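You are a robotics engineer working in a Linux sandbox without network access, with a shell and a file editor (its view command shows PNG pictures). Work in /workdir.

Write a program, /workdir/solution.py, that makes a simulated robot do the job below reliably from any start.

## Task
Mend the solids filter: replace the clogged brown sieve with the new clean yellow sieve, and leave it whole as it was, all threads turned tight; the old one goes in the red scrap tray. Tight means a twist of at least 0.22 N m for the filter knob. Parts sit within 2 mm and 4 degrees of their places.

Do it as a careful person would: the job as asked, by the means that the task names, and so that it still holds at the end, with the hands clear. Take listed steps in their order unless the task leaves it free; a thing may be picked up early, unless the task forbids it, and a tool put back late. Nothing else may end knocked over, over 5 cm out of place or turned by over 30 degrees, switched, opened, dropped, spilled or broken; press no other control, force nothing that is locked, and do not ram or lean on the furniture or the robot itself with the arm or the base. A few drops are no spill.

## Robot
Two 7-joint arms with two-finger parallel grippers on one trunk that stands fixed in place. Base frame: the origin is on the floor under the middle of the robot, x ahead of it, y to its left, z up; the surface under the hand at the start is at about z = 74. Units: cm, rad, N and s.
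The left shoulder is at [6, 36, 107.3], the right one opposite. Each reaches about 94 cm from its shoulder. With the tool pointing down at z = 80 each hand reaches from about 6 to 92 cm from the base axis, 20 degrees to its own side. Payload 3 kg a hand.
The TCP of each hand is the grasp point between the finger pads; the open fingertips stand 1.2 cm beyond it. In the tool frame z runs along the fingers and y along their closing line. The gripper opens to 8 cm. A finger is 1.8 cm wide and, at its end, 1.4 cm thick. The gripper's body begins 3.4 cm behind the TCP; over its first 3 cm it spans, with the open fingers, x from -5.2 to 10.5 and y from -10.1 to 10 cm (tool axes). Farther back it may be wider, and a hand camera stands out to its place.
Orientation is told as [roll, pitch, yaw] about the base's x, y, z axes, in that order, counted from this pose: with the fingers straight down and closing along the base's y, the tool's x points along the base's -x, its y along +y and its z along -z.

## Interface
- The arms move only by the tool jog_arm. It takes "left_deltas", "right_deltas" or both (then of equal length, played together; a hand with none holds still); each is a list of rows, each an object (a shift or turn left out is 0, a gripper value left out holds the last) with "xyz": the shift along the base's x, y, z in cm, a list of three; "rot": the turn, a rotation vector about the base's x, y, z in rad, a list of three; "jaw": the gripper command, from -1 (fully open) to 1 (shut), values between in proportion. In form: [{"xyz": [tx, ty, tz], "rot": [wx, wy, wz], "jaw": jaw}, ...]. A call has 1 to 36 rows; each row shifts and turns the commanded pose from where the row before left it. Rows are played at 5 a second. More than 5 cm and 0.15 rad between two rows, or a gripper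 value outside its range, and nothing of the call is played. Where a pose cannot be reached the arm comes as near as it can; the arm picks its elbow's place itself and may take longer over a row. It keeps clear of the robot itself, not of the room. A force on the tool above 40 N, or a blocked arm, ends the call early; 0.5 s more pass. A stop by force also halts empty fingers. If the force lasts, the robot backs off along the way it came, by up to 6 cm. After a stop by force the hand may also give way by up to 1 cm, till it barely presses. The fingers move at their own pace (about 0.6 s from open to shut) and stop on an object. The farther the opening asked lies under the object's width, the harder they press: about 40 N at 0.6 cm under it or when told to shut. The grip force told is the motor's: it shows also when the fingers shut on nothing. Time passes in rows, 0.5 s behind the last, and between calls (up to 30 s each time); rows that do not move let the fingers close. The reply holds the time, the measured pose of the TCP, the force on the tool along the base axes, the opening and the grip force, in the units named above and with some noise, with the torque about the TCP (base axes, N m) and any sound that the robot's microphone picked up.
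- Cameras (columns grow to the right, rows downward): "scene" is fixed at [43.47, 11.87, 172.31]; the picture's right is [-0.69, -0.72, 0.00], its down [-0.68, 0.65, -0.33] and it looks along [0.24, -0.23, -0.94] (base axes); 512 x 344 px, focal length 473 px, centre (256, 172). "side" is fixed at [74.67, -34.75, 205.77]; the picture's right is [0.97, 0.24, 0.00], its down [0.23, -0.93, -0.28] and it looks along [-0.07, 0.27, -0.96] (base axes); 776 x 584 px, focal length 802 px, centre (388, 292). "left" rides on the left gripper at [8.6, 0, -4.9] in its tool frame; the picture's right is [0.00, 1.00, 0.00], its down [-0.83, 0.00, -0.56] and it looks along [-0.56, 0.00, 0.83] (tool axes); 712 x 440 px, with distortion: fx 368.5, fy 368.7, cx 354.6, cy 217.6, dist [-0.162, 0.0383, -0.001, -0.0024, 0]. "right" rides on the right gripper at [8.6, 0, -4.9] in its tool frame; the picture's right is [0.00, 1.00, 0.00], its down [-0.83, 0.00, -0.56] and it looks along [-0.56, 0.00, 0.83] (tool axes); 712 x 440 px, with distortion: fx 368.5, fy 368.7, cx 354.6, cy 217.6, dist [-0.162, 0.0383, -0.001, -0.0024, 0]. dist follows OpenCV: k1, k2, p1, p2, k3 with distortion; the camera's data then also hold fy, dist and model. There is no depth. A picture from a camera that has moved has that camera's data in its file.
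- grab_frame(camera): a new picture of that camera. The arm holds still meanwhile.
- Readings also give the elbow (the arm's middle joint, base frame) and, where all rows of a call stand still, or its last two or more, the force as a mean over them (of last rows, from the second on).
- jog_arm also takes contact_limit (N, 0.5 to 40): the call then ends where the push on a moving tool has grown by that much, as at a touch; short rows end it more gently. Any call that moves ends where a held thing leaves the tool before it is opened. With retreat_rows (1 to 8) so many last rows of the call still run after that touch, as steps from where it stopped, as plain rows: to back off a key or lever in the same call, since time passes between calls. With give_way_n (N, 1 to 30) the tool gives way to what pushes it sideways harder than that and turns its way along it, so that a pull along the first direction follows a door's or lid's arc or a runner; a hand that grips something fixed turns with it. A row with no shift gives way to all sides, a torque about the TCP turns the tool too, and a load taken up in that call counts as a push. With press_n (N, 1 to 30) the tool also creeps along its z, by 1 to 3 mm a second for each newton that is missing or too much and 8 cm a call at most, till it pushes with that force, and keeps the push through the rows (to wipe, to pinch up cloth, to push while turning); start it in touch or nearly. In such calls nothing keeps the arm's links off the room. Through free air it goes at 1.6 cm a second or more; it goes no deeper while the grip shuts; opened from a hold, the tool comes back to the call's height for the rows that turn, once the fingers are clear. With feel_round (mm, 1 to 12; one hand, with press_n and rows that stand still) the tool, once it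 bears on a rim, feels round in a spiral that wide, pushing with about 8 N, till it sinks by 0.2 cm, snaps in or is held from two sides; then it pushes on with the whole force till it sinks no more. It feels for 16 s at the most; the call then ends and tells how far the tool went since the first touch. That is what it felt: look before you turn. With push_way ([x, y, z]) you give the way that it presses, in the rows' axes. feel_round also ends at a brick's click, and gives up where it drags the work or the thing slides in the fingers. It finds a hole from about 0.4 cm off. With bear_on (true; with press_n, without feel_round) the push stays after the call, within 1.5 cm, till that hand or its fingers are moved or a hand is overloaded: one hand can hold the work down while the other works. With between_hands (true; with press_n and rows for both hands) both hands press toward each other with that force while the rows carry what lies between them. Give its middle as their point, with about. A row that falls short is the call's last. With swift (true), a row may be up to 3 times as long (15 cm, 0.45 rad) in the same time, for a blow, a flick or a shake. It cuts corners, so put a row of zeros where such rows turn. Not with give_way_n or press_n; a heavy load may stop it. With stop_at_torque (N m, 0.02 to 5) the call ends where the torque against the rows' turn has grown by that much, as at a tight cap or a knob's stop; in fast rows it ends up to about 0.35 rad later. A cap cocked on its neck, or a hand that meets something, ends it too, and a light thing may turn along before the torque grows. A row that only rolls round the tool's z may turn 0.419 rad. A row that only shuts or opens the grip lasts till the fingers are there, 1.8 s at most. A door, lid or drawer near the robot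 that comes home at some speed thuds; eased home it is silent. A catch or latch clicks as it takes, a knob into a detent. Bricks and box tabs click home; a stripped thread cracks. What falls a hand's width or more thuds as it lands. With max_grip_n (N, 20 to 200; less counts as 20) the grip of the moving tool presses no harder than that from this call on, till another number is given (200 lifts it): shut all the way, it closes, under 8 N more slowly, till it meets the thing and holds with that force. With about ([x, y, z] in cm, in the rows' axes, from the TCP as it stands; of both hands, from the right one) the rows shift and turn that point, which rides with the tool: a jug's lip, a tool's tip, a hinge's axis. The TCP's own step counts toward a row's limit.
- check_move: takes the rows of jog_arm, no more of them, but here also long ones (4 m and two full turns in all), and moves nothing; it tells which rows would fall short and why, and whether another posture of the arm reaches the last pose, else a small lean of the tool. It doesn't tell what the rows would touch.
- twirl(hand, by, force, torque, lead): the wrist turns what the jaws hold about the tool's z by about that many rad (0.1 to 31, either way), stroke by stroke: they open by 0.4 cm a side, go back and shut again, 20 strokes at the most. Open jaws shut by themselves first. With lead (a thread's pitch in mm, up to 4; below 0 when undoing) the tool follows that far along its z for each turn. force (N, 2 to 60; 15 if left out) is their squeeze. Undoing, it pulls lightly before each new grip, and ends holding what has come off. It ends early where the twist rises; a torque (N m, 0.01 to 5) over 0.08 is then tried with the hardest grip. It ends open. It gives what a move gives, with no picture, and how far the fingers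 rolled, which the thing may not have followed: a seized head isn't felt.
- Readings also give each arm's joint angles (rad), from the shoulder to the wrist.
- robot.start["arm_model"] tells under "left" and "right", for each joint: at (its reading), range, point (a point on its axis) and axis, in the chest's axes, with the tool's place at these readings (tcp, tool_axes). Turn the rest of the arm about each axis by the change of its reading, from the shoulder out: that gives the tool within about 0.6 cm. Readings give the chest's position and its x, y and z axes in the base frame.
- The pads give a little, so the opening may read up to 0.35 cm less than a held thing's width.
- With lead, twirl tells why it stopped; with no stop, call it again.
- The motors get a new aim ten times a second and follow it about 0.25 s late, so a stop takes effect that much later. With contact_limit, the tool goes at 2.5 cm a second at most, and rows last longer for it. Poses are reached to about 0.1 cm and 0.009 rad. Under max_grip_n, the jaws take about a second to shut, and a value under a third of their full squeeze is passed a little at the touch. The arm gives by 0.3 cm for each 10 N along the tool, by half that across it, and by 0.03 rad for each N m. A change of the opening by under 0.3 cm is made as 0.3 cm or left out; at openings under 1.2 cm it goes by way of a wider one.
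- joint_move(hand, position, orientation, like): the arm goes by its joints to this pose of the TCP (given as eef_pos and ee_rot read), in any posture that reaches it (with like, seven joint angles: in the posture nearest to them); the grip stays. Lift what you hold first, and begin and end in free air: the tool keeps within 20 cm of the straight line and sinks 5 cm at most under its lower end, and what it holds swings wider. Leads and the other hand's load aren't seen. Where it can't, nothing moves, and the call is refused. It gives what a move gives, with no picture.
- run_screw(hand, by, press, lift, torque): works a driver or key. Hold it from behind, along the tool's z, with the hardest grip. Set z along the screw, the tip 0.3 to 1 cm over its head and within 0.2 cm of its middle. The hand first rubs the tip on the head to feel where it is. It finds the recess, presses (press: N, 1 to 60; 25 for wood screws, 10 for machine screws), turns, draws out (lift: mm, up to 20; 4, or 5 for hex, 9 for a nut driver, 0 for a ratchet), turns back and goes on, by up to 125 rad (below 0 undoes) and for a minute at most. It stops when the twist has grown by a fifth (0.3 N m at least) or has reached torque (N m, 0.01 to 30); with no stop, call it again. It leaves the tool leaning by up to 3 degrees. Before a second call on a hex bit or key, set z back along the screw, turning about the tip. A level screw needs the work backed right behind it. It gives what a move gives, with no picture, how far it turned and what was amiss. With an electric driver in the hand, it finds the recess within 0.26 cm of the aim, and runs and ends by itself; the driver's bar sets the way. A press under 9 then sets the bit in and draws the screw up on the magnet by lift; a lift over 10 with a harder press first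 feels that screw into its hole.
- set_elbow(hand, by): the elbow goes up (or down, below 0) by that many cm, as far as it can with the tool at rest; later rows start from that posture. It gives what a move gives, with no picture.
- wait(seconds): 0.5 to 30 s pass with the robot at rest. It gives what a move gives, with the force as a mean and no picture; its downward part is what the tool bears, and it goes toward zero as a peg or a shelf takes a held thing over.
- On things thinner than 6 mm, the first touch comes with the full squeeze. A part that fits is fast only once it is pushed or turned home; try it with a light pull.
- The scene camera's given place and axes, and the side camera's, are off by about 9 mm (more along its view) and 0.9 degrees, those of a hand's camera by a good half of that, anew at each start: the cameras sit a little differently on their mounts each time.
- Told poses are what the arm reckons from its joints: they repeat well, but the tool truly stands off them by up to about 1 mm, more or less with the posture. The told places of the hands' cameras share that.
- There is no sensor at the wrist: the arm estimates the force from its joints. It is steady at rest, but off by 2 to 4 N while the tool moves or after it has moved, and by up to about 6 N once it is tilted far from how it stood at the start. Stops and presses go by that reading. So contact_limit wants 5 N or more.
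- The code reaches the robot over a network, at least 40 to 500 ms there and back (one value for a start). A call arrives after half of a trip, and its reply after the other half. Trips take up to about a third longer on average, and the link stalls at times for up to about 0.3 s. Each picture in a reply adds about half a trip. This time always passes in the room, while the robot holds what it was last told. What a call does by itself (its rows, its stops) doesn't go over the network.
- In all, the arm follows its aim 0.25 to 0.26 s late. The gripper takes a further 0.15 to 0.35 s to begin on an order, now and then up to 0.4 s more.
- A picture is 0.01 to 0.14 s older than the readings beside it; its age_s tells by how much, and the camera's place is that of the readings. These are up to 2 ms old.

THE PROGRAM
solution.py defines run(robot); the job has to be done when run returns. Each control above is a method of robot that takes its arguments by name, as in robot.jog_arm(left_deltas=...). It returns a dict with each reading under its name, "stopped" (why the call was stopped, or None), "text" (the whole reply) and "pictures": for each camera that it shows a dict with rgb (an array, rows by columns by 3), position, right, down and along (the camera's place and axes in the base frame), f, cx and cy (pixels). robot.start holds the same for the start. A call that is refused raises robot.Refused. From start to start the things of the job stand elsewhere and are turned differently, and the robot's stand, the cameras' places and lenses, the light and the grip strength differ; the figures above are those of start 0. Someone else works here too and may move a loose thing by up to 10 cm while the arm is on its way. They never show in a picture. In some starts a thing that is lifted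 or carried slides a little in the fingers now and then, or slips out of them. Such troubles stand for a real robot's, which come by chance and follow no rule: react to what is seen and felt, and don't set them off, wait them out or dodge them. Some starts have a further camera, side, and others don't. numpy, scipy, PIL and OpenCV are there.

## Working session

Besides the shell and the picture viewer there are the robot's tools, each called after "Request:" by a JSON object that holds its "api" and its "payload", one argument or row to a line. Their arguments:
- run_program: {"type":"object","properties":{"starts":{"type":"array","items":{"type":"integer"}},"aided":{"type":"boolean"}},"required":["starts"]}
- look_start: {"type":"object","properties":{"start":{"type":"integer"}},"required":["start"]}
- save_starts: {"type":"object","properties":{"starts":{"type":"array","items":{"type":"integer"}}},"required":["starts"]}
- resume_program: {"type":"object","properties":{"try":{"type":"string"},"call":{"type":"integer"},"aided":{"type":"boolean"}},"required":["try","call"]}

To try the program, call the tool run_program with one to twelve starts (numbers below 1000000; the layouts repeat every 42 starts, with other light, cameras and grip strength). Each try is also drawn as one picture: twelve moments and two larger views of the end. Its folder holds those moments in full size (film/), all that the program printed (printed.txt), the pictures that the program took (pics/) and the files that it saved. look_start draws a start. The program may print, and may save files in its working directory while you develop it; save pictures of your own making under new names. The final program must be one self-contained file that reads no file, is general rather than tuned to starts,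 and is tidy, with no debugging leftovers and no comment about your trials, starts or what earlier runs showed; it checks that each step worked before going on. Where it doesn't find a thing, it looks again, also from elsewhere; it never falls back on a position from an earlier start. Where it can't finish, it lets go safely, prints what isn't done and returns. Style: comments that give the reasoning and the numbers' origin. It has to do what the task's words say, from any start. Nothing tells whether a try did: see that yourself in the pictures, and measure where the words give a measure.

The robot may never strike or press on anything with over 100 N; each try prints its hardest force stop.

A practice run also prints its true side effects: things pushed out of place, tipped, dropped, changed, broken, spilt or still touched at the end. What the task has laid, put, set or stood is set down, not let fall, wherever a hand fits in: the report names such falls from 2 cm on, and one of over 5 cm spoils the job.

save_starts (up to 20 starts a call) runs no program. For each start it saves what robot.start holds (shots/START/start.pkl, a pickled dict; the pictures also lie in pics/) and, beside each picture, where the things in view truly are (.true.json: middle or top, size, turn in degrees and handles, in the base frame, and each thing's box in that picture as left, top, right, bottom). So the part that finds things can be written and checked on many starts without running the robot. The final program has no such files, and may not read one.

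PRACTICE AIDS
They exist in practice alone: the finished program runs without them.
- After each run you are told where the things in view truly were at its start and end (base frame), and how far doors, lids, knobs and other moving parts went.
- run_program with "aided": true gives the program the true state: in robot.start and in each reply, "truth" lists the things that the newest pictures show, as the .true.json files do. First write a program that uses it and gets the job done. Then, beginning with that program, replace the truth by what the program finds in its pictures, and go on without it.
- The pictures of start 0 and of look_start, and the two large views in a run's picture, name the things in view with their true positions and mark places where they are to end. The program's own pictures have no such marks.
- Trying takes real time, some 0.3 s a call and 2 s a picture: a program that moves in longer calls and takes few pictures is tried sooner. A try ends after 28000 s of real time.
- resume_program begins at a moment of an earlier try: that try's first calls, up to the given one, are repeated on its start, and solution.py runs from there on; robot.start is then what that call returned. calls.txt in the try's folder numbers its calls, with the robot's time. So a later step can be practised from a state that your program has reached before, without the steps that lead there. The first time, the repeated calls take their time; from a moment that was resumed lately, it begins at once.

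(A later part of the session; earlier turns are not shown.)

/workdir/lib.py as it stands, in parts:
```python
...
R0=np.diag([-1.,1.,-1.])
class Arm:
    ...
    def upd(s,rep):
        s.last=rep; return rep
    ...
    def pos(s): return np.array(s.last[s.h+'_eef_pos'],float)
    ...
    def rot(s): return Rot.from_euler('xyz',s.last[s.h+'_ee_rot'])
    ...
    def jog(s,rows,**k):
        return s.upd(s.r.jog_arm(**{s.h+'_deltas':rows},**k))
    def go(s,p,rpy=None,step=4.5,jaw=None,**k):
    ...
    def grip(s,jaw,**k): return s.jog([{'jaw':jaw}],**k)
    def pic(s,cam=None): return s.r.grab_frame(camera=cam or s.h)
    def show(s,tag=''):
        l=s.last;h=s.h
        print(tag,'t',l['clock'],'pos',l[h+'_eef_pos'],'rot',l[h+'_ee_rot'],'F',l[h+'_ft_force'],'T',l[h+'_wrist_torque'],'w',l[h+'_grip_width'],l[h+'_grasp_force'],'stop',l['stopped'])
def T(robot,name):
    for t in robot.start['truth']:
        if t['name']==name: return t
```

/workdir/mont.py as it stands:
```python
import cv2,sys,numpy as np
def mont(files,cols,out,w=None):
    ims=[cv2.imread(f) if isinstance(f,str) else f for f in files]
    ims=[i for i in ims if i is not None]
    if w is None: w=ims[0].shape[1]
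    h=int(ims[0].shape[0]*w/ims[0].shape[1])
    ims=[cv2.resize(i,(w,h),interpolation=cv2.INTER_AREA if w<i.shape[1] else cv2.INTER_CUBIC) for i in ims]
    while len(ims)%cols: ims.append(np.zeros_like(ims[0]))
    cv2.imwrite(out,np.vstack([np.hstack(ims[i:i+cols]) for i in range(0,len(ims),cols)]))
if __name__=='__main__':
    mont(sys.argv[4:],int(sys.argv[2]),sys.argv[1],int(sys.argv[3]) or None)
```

View /workdir/v/m1.png

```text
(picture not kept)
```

View /workdir/v/m2.png

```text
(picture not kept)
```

```bash
cd /workdir; cat > body.py <<'E'
def tr(rep,*names):
    for t in rep.get('truth',[]):
        if any(n in t['name'] for n in names): print('   truth',t['name'],t.get('centre'),t.get('yaw'),t.get('tilt'))
def run(robot):
    R=Arm(robot,'right'); L=Arm(robot,'left')
    k=np.array(T(robot,'filter knob')['centre'])
    R.go([k[0],k[1],93],[0,0,0]); R.go([k[0],k[1],93],[0,0,0]); R.show('above')
    R.go([k[0],k[1],87.6],[0,0,0],step=2); R.go([k[0],k[1],87.6],[0,0,0]); R.show('at'); R.pic()
    for i in range(6):
        rep=R.upd(robot.twirl(hand='right',by=-6.28,force=20,lead=-1.0))
        print(rep['text']); print([x for x in rep])
        tr(R.pic(),'knob','bowl','lid')
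        if R.last['right_grasp_force']>3: break
E
cat lib.py body.py > solution.py
```

```text
(no output)
```

Request:
{"api": "run_program", "payload": {
  "starts": [0],
  "aided": true
}}

```text
start 0: the program ran to its end; ended at 214 s after 17 calls; force stops 0; side effects: none; picture: runs/005_start0/film.png
truly, at the start (base frame, cm): clean yellow sieve middle [58.2, 18.1, 77.4], turned -152.0 degrees; blue baffle middle [68.1, -1.5, 83.1], turned -90.0 degrees; clear filter lid middle [68.1, -1.5, 84.5], turned -90.0 degrees; filter knob middle [68.1, -1.5, 87.0], turned -90.0 degrees; clogged brown sieve middle [68.1, -1.5, 79.8], turned -90.0 degrees; filter scrap top [65.6, -25.0, 75.4], turned -90.0 degrees; red scrap tray middle [65.6, -25.0, 76.5], turned -90.0 degrees; solids filter bowl middle [68.1, -1.5, 81.2], turned -90.0 degrees
truly, at the end (base frame, cm): clean yellow sieve middle [58.2, 18.1, 77.4], turned -151.0 degrees; blue baffle middle [68.0, -1.5, 83.1], turned -90.0 degrees; clear filter lid middle [68.1, -1.5, 84.5], turned -90.0 degrees; filter knob middle [68.1, -1.5, 87.7], turned -89.0 degrees; clogged brown sieve middle [68.0, -1.5, 79.8], turned -90.0 degrees; filter scrap top [65.6, -25.0, 75.4], turned -90.0 degrees; solids filter bowl middle [68.1, -1.5, 81.2], turned -90.0 degrees; work board middle [71.1, -1.5, 74.8], turned -90.0 degrees; red scrap tray middle [65.6, -25.0, 76.5], turned -90.0 degrees; leaflet middle [98.1, -1.5, 87.3], turned -90.0 degrees
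1, 34.9, 139.89]
right_eef_pos: [68.0, -1.46, 88.46]
right_ee_rot: [-0.023, 0.007, 3.138]
right_ft_force: [-1.4, 3.3, -2.0]
right_mean force: [-1.37, 3.26, -1.98]
right_wrist_torque: [-0.38, -0.08, 0.08]
right_grip_width: 6.05
right_grasp_force: 0.2
right_joint angles: [0.047, 0.792, 0.581, 1.525, -0.478, 0.951, -2.374]
right_elbow: [33.1, -30.19, 124.59]
chest position: [0.01, -0.01, 107.3]
chest axes: [[1.0, 0.0, 0.0], [0.0, 1.0, 0.0], [0.0, 0.0, 1.0]]
fingers rolled: -6.283
strokes: 3
['stopped', 'text', 'clock', 'left_eef_pos', 'left_ee_rot', 'left_ft_force', 'left_mean force', 'left_wrist_torque', 'left_grip_width', 'left_grasp_force', 'left_joint angles', 'left_elbow', 'right_eef_pos', 'right_ee_rot', 'right_ft_force', 'right_mean force', 'right_wrist_torque', 'right_grip_width', 'right_grasp_force', 'right_joint angles', 'right_elbow', 'chest position', 'chest axes', 'fingers rolled', 'strokes', 'truth', 'pictures']
   truth clear filter lid [68.1, -1.5, 84.5] -90.0 0
   truth filter knob [68.1, -1.5, 87.6] -90.0 0
   truth solids filter bowl [68.1, -1.5, 81.2] -90.0 0
clock: 213.8
left_eef_pos: [48.84, 23.75, 105.88]
left_ee_rot: [0.0, 0.0, 0.0]
left_ft_force: [-1.4, 0.0, 3.0]
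left_mean force: [-1.41, 0.03, 2.93]
left_wrist_torque: [0.1, -0.17, 0.07]
left_grip_width: 7.99
left_grasp_force: 0.0
left_joint angles: [0.117, -0.295, 0.155, 2.421, 0.052, 1.014, 0.237]
left_elbow: [4.51, 34.9, 139.89]
right_eef_pos: [67.99, -1.46, 88.57]
right_ee_rot: [-0.015, 0.005, 3.14]
right_ft_force: [-0.9, 4.2, -1.7]
right_mean force: [-0.9, 4.27, -1.76]
right_wrist_torque: [-0.39, -0.07, 0.08]
right_grip_width: 6.05
right_grasp_force: 0.0
right_joint angles: [0.051, 0.792, 0.578, 1.52, -0.478, 0.962, -2.375]
right_elbow: [33.08, -30.11, 124.6]
chest position: [0.01, -0.01, 107.3]
chest axes: [[1.0, 0.0, 0.0], [0.0, 1.0, 0.0], [0.0, 0.0, 1.0]]
fingers rolled: -6.283
strokes: 3
['stopped', 'text', 'clock', 'left_eef_pos', 'left_ee_rot', 'left_ft_force', 'left_mean force', 'left_wrist_torque', 'left_grip_width', 'left_grasp_force', 'left_joint angles', 'left_elbow', 'right_eef_pos', 'right_ee_rot', 'right_ft_force', 'right_mean force', 'right_wrist_torque', 'right_grip_width', 'right_grasp_force', 'right_joint angles', 'right_elbow', 'chest position', 'chest axes', 'fingers rolled', 'strokes', 'truth', 'pictures']
   truth clear filter lid [68.1, -1.5, 84.5] -90.0 0
   truth filter knob [68.1, -1.5, 87.7] -89.0 0
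   truth solids filter bowl [68.1, -1.5, 81.2] -90.0 0
```

```bash
cd /workdir; grep -v -E "^left_|^chest|^\[|elbow|mean force" runs/005_start0/printed.txt; cat runs/005_start0/calls.txt; python3 mont.py v/m1.png 3 640 $(ls runs/005_start0/pics/*_right.png | tail -7 | head -6)
```

```text
above t 3.2 pos [68.07, -1.51, 92.98] rot [0.0, 0.002, 0.0] F [-0.4, 1.9, 0.4] T [-0.16, 0.06, 0.07] w 7.99 0.0 stop None
at t 5.5 pos [68.15, -1.48, 87.69] rot [0.0, 0.0, 0.002] F [-0.6, 2.0, -0.8] T [-0.14, -0.1, 0.04] w 7.99 0.2 stop None
clock: 32.9
right_eef_pos: [68.02, -1.46, 87.8]
right_ee_rot: [-0.001, 0.007, -3.142]
right_ft_force: [-1.0, 1.8, -0.6]
right_wrist_torque: [-0.11, -0.09, 0.03]
right_grip_width: 6.05
right_grasp_force: 0.0
right_joint angles: [0.003, 0.836, 0.651, 1.506, -0.571, 0.986, -2.33]
fingers rolled: -6.283
strokes: 3
   truth clear filter lid [68.1, -1.5, 84.5] -90.0 0
   truth filter knob [68.1, -1.5, 87.1] -90.0 0
   truth solids filter bowl [68.1, -1.5, 81.2] -90.0 0
clock: 68.6
right_eef_pos: [68.05, -1.48, 87.9]
right_ee_rot: [-0.012, 0.005, 3.142]
right_ft_force: [-1.0, 3.9, -3.2]
right_wrist_torque: [-0.42, -0.11, 0.08]
right_grip_width: 6.05
right_grasp_force: 0.0
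right_joint angles: [0.028, 0.817, 0.611, 1.515, -0.524, 0.967, -2.354]
fingers rolled: -6.283
strokes: 3
   truth clear filter lid [68.1, -1.5, 84.5] -90.0 0
   truth filter knob [68.1, -1.5, 87.2] -90.0 0
   truth solids filter bowl [68.1, -1.5, 81.2] -90.0 0
clock: 104.6
right_eef_pos: [67.98, -1.47, 88.1]
right_ee_rot: [-0.017, 0.005, 3.14]
right_ft_force: [0.2, 1.9, -0.2]
right_wrist_torque: [-0.18, 0.1, -0.05]
right_grip_width: 6.05
right_grasp_force: 0.0
right_joint angles: [0.038, 0.805, 0.593, 1.52, -0.499, 0.958, -2.365]
fingers rolled: -6.283
strokes: 3
   truth clear filter lid [68.1, -1.5, 84.5] -90.0 0
   truth filter knob [68.1, -1.5, 87.4] -90.0 0
   truth solids filter bowl [68.1, -1.5, 81.2] -90.0 0
clock: 140.5
right_eef_pos: [68.0, -1.45, 88.31]
right_ee_rot: [-0.021, 0.004, 3.14]
right_ft_force: [-1.2, 2.7, -2.0]
right_wrist_torque: [-0.29, 0.01, 0.04]
right_grip_width: 6.05
right_grasp_force: 0.1
right_joint angles: [0.044, 0.799, 0.586, 1.518, -0.483, 0.958, -2.374]
fingers rolled: -6.283
strokes: 3
   truth clear filter lid [68.1, -1.5, 84.5] -90.0 0
   truth filter knob [68.1, -1.5, 87.5] -90.0 0
   truth solids filter bowl [68.1, -1.5, 81.2] -90.0 0
clock: 176.4
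right_eef_pos: [68.0, -1.46, 88.46]
right_ee_rot: [-0.023, 0.007, 3.138]
right_ft_force: [-1.4, 3.3, -2.0]
right_wrist_torque: [-0.38, -0.08, 0.08]
right_grip_width: 6.05
right_grasp_force: 0.2
right_joint angles: [0.047, 0.792, 0.581, 1.525, -0.478, 0.951, -2.374]
fingers rolled: -6.283
strokes: 3
   truth clear filter lid [68.1, -1.5, 84.5] -90.0 0
   truth filter knob [68.1, -1.5, 87.6] -90.0 0
   truth solids filter bowl [68.1, -1.5, 81.2] -90.0 0
clock: 213.8
right_eef_pos: [67.99, -1.46, 88.57]
right_ee_rot: [-0.015, 0.005, 3.14]
right_ft_force: [-0.9, 4.2, -1.7]
right_wrist_torque: [-0.39, -0.07, 0.08]
right_grip_width: 6.05
right_grasp_force: 0.0
right_joint angles: [0.051, 0.792, 0.578, 1.52, -0.478, 0.962, -2.375]
fingers rolled: -6.283
strokes: 3
   truth clear filter lid [68.1, -1.5, 84.5] -90.0 0
   truth filter knob [68.1, -1.5, 87.7] -89.0 0
   truth solids filter bowl [68.1, -1.5, 81.2] -90.0 0
1 2.3 s jog_arm
2 3.2 s jog_arm
3 4.6 s jog_arm
4 5.5 s jog_arm
5 5.9 s grab_frame
6 32.9 s twirl
7 33.1 s grab_frame
8 68.6 s twirl
9 68.8 s grab_frame
10 104.6 s twirl
11 104.9 s grab_frame
12 140.5 s twirl
13 140.8 s grab_frame
14 176.4 s twirl
15 176.7 s grab_frame
16 213.8 s twirl
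17 214.1 s grab_frame
```

View /workdir/v/m1.png

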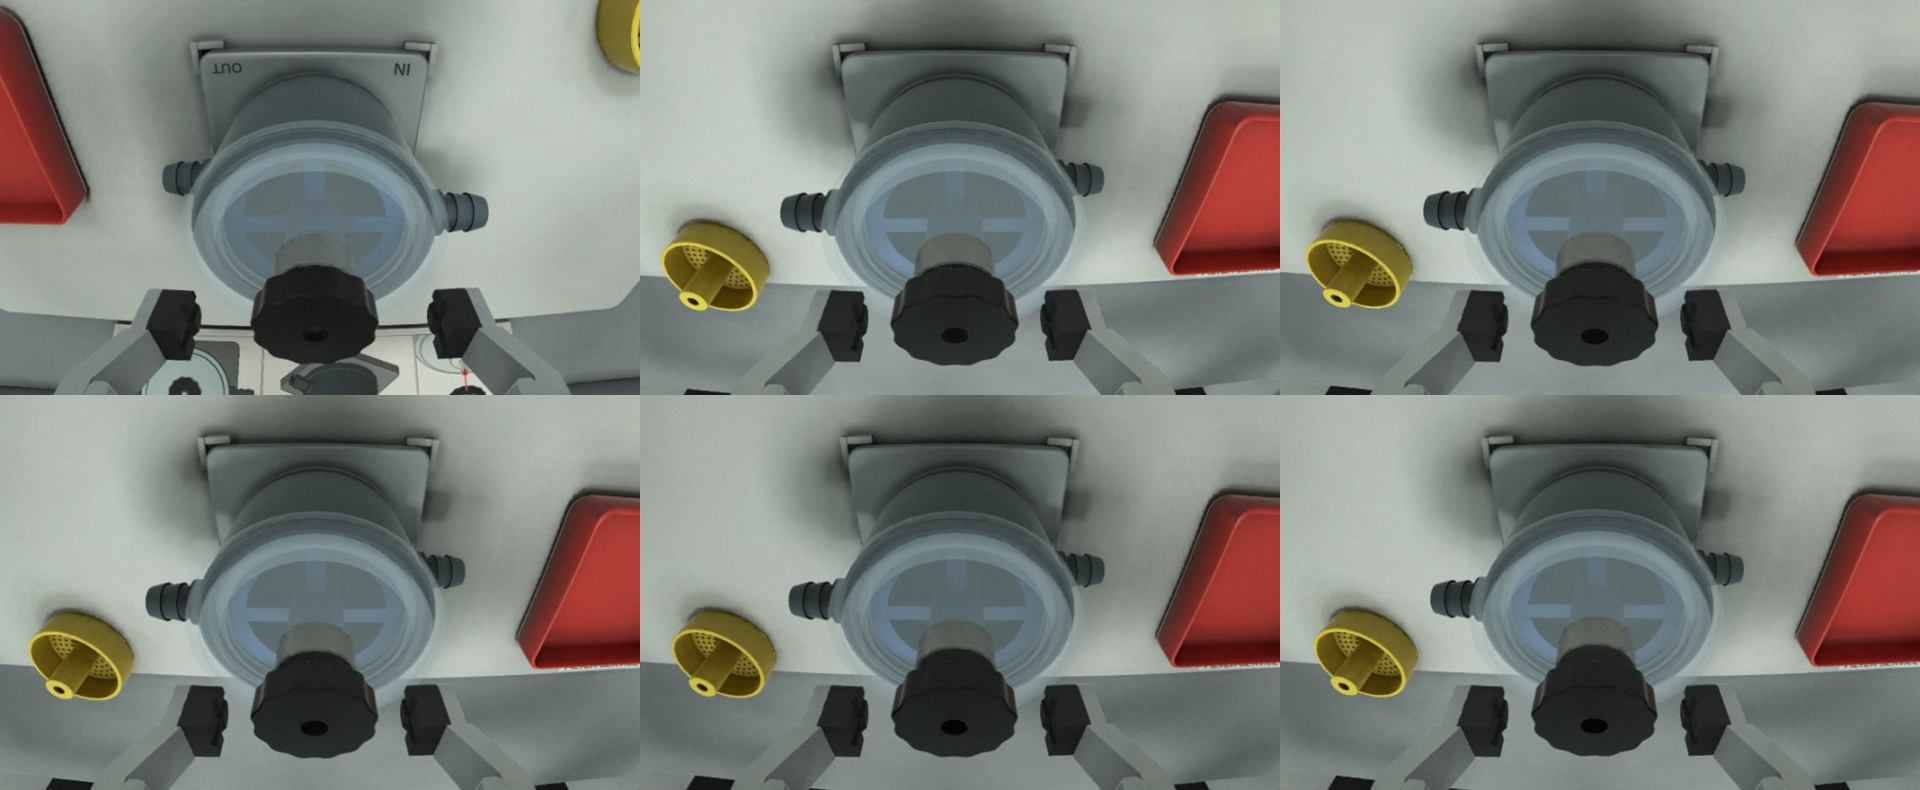

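```bash
cd /workdir; cat > body.py <<'E'
def tr(rep,*names):
    for t in rep.get('truth',[]):
        if any(n in t['name'] for n in names): print('   truth',t['name'],t.get('centre'),t.get('yaw'),t.get('tilt'))
def extra(rep):
    print({k:v for k,v in rep.items() if not k.startswith(('left_','right_','chest','text','truth','pictures'))})
def run(robot):
    R=Arm(robot,'right'); L=Arm(robot,'left')
    R.upd(robot.wait(seconds=.5))
    k=np.array([68.1,-1.5])
    for i in range(8):
        rep=R.upd(robot.twirl(hand='right',by=-6.28,force=20,lead=-1.25))
        R.show(); extra(rep)
        tr(R.pic(),'knob')
        if R.last['right_grasp_force']>3: print(rep['text']); break
    R.jog([{'xyz':[0,0,.5]}]*4,contact_limit=10); R.show('lift'); tr(R.pic(),'knob','bowl','lid')
    R.go([k[0],k[1],93],[0,0,1.6]);R.go([k[0],k[1],93],[0,0,0]); R.show(); tr(R.pic(),'knob','bowl','lid')
E
cat lib.py body.py > solution.py
```

```text
(no output)
```

Request:
{"api": "resume_program", "payload": {
  "try": "005_start0",
  "call": 17,
  "aided": true
}}

```text
start 0: the program ran to its end; ended at 257 s after 8 calls; force stops 0; side effects: filter knob is still touched; picture: runs/006_start0/film.png
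truly, at the start (base frame, cm): clean yellow sieve middle [58.2, 18.1, 77.4], turned -152.0 degrees; blue baffle middle [68.1, -1.5, 83.1], turned -90.0 degrees; clear filter lid middle [68.1, -1.5, 84.5], turned -90.0 degrees; filter knob middle [68.1, -1.5, 87.0], turned -90.0 degrees; clogged brown sieve middle [68.1, -1.5, 79.8], turned -90.0 degrees; filter scrap top [65.6, -25.0, 75.4], turned -90.0 degrees; red scrap tray middle [65.6, -25.0, 76.5], turned -90.0 degrees; solids filter bowl middle [68.1, -1.5, 81.2], turned -90.0 degrees
truly, at the end (base frame, cm): clean yellow sieve middle [58.2, 18.1, 77.4], turned -151.0 degrees; blue baffle middle [68.0, -1.5, 83.1], turned -90.0 degrees; clear filter lid middle [68.1, -1.5, 84.5], turned -90.0 degrees; filter knob middle [68.1, -1.5, 92.2], turned 91.0 degrees; clogged brown sieve middle [68.0, -1.5, 79.8], turned -90.0 degrees; filter scrap top [65.6, -25.0, 75.4], turned -90.0 degrees; solids filter bowl middle [68.1, -1.5, 81.2], turned -90.0 degrees; work board middle [71.1, -1.5, 74.8], turned -90.0 degrees; red scrap tray middle [65.6, -25.0, 76.5], turned -90.0 degrees; leaflet middle [98.1, -1.5, 87.3], turned -90.0 degrees
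 t 248.2 pos [67.97, -1.42, 89.21] rot [-0.021, -0.002, -3.14] F [-0.8, 3.6, -1.1] T [-0.18, -0.01, 0.01] w 3.94 19.4 stop it has come off its thread and is still held
{'stopped': 'it has come off its thread and is still held', 'clock': 248.2, 'fingers rolled': -6.283, 'strokes': 3}
   truth filter knob [68.0, -1.4, 88.3] -89.0 2
clock: 248.2
left_eef_pos: [48.84, 23.75, 105.88]
left_ee_rot: [0.0, 0.0, 0.0]
left_ft_force: [-0.2, -1.2, 1.5]
left_wrist_torque: [0.23, 0.08, 0.0]
left_grip_width: 7.99
left_grasp_force: 0.0
left_joint angles: [0.117, -0.295, 0.155, 2.421, 0.052, 1.014, 0.237]
left_elbow: [4.51, 34.9, 139.89]
right_eef_pos: [67.97, -1.42, 89.21]
right_ee_rot: [-0.021, -0.002, -3.14]
right_ft_force: [-0.8, 3.6, -1.1]
right_wrist_torque: [-0.18, -0.01, 0.01]
right_grip_width: 3.94
right_grasp_force: 19.4
right_joint angles: [0.047, 0.784, 0.585, 1.517, -0.466, 0.976, -2.388]
right_elbow: [32.88, -30.22, 124.81]
chest position: [0.01, -0.01, 107.3]
chest axes: [[1.0, 0.0, 0.0], [0.0, 1.0, 0.0], [0.0, 0.0, 1.0]]
fingers rolled: -6.283
strokes: 3
stopped: it has come off its thread and is still held
lift t 250.2 pos [68.0, -1.45, 91.22] rot [-0.021, -0.002, -3.14] F [-0.4, 4.0, -2.1] T [-0.41, -0.03, 0.08] w 3.92 38.4 stop None
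   truth clear filter lid [68.1, -1.5, 84.5] -90.0 0
   truth filter knob [68.1, -1.4, 90.3] -89.0 2
   truth solids filter bowl [68.1, -1.5, 81.2] -90.0 0
 t 256.9 pos [68.05, -1.49, 93.1] rot [0.003, -0.003, -0.002] F [1.1, 1.0, -1.9] T [-0.12, 0.11, -0.02] w 3.92 39.3 stop None
   truth clear filter lid [68.1, -1.5, 84.5] -90.0 0
   truth filter knob [68.1, -1.5, 92.2] 91.0 1
   truth solids filter bowl [68.1, -1.5, 81.2] -90.0 0
```

```bash
cd /workdir; cat runs/006_start0/calls.txt | tail -12; cat > geo.py <<'E'
import numpy as np, cv2, json
def load(f):
    c=json.load(open(f.replace('.png','.json'))); c={k:(np.array(v) if isinstance(v,list) else v) for k,v in c.items()}
    c['rgb']=cv2.imread(f)[...,::-1].copy(); return c
def proj(c,P):
    P=np.asarray(P,float)-c['position']
    z=P@c['along']; x=P@c['right']/z; y=P@c['down']/z
    if 'dist' in c:
        k1,k2,p1,p2,k3=c['dist']; r2=x*x+y*y; g=1+r2*(k1+r2*(k2+r2*k3))
        x,y=x*g+2*p1*x*y+p2*(r2+2*x*x),y*g+p1*(r2+2*y*y)+2*p2*x*y
    return np.stack([c['f']*x+c['cx'],c.get('fy',c['f'])*y+c['cy']],-1)
def ortho(c,z,x0,x1,y0,y1,s):
    X,Y=np.meshgrid(np.arange(x1,x0,-1/s),np.arange(y1,y0,-1/s),indexing='ij')
    uv=proj(c,np.stack([X,Y,np.full_like(X,z)],-1)).astype(np.float32)
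    return cv2.remap(c['rgb'],uv[...,0],uv[...,1],cv2.INTER_LINEAR)
E
python3 -c "
from geo import *
from mont import mont
ims=[]
for s,cam in [(0,'scene'),(0,'side'),(4,'side'),(2,'side'),(1,'side'),(3,'side')]:
    c=load(f'shots/{s}/pics/000_{cam}.png'); o=ortho(c,74,10,120,-70,70,4.5)[...,::-1].copy()
    for x in range(20,120,10):
        cv2.line(o,(0,int((120-x)*4.5)),(15,int((120-x)*4.5)),(0,255,0),1); cv2.putText(o,str(x),(16,int((120-x)*4.5)+4),0,.4,(0,255,0))
    for y in range(-60,70,20): cv2.putText(o,'|'+str(y),(int((70-y)*4.5),12),0,.4,(0,255,0))
    ims.append(o)
mont(ims,3,'v/m1.png')
"
```

```text
14 176.4 s twirl
15 176.7 s grab_frame
16 213.8 s twirl
17 214.1 s grab_frame
18 215.5 s wait
19 248.2 s twirl
20 248.5 s grab_frame
21 250.2 s jog_arm
22 250.4 s grab_frame
23 253.7 s jog_arm
24 256.9 s jog_arm
25 257.1 s grab_frame
```

View /workdir/v/m1.png

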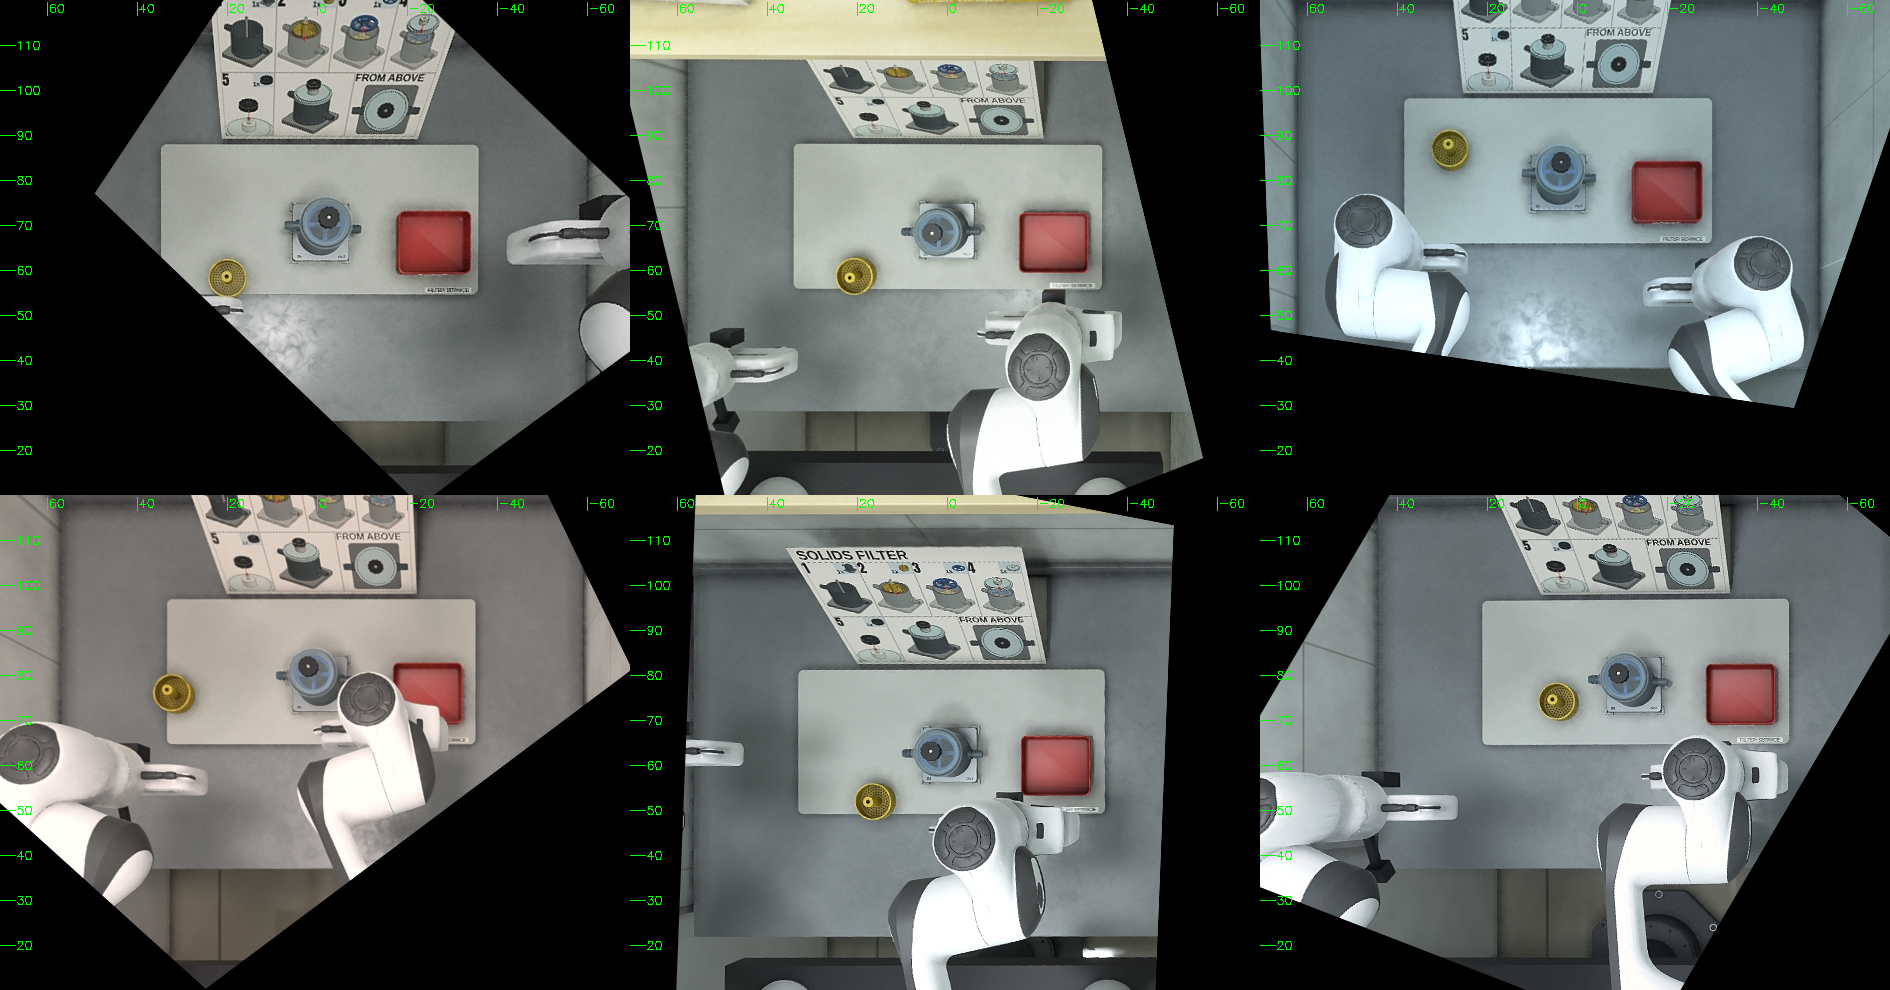

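View /workdir/runs/006_start0/film.png

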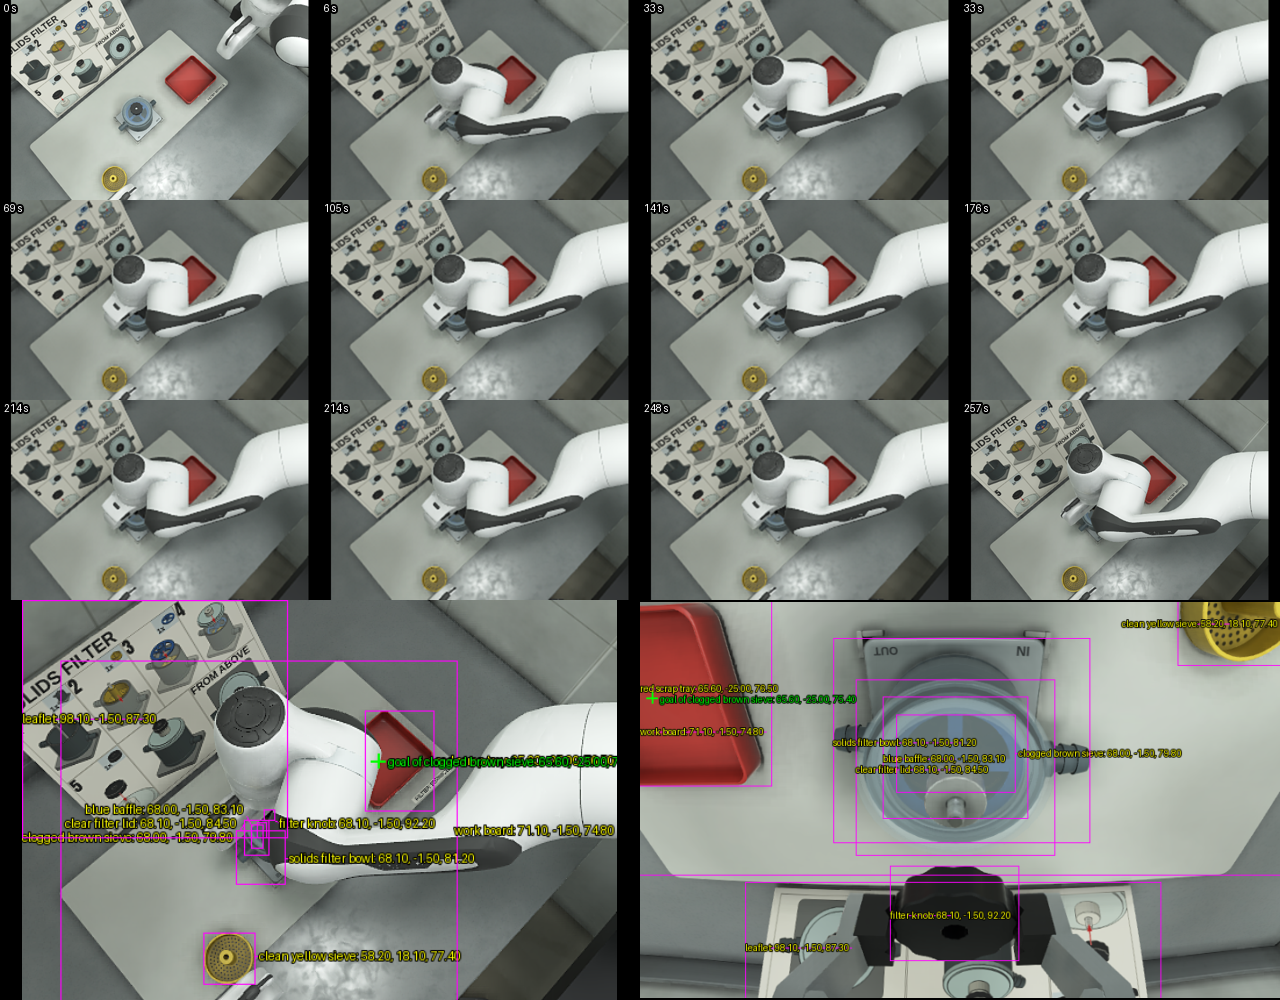

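```bash
cd /workdir; cat > body.py <<'E'
import time
def tr(rep,*names):
    for t in rep.get('truth',[]):
        if any(n in t['name'] for n in names): print('   truth',t['name'],t.get('centre'),t.get('yaw'),t.get('tilt'))
def jw(w): return 1-w/4
def roll(A,ang,jaw=None,**k):
    n=math.ceil(abs(ang)/.41); ax=-(A.rot.as_matrix()@R0)[:,2]
    rows=[{'rot':(ax*ang/n).tolist()} for i in range(n)]
    if jaw is not None: rows=[{'jaw':jaw}]+rows
    return A.jog(rows,**k)
def run(robot):
    R=Arm(robot,'right'); L=Arm(robot,'left')
    k=np.array([68.1,-1.5]); t0=time.time()
    L.go([45,32,100],[0,0,0])
    R.go([*k,93],[0,0,0]); R.show('above'); R.pic()
    roll(R,4.2); R.show('rolled'); R.pic()
    roll(R,-1.8); R.show('rolled'); R.pic()
    roll(R,-1.8); R.show('rolled'); R.pic()
    roll(R,-1.6); R.show('rolled'); R.pic()
    R.go([*k,87.7],step=2,jaw=jw(5.5)); R.show('at')
    for i in range(9):
        R.grip(1,max_grip_n=30); R.show('grip')
        roll(R,5.2); R.show('turned')
        if i>=5:
            R.jog([{'xyz':[0,0,.2]}]*3,contact_limit=6); R.show('pull'); tr(R.pic(),'knob','bowl')
            if not R.last['stopped']: break
            R.grip(jw(5.2)); R.jog([{'xyz':[0,0,87.8+.104*i-R.pos[2]]}])
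        else:
            R.jog([{'jaw':jw(5.2)},{'xyz':[0,0,.104]}])
        roll(R,-5.2); R.show('back')
        print('real',time.time()-t0)
    R.jog([{'xyz':[0,0,1]}]*3); roll(R,-4.2); R.go([*k,92],[0,0,0]); R.show('up'); tr(R.pic(),'knob')
    def put(xy,z):
        R.go([*xy,R.pos[2]],[0,0,0]); R.go([*xy,z+1.5]); R.jog([{'xyz':[0,0,-.25]}]*10,contact_limit=5); R.show('put'); tr(R.pic(),'knob','lid','baffle')
        R.grip(jw(R.width+2)); R.pic(); R.go([*xy,z+6]); tr(R.pic(),'knob','lid','baffle'); R.go([*xy,92])
    put([47,-22],75.5)
    R.go([*k,92],[0,0,0],jaw=jw(5)); R.pic(); R.go([*k,86.2],step=2); R.show('lid'); R.pic(); R.grip(1); R.show('gripped'); R.pic()
    R.jog([{'xyz':[0,0,.5]}]*13,contact_limit=15); R.show('lifted'); tr(R.pic(),'lid','baffle')
    put([47,-10],77.3)
    R.go([*k,92],[0,0,0],jaw=jw(4)); R.pic(); R.go([*k,86],step=2); R.pic(); R.jog([{'xyz':[0,0,-.25]}]*10,contact_limit=5); R.show('baffle'); R.pic()
    R.jog([{'xyz':[0,0,.3]}]); R.grip(1); R.show('gripped'); R.pic()
    R.jog([{'xyz':[0,0,.5]}]*14,contact_limit=15); R.show('lifted'); tr(R.pic(),'sieve','baffle')
    put([47,2],76)
    R.go([*k,92],[0,0,0],jaw=jw(4)); R.pic()
    print('real',time.time()-t0)
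E
cat lib.py body.py > solution.py
```

```text
(no output)
```

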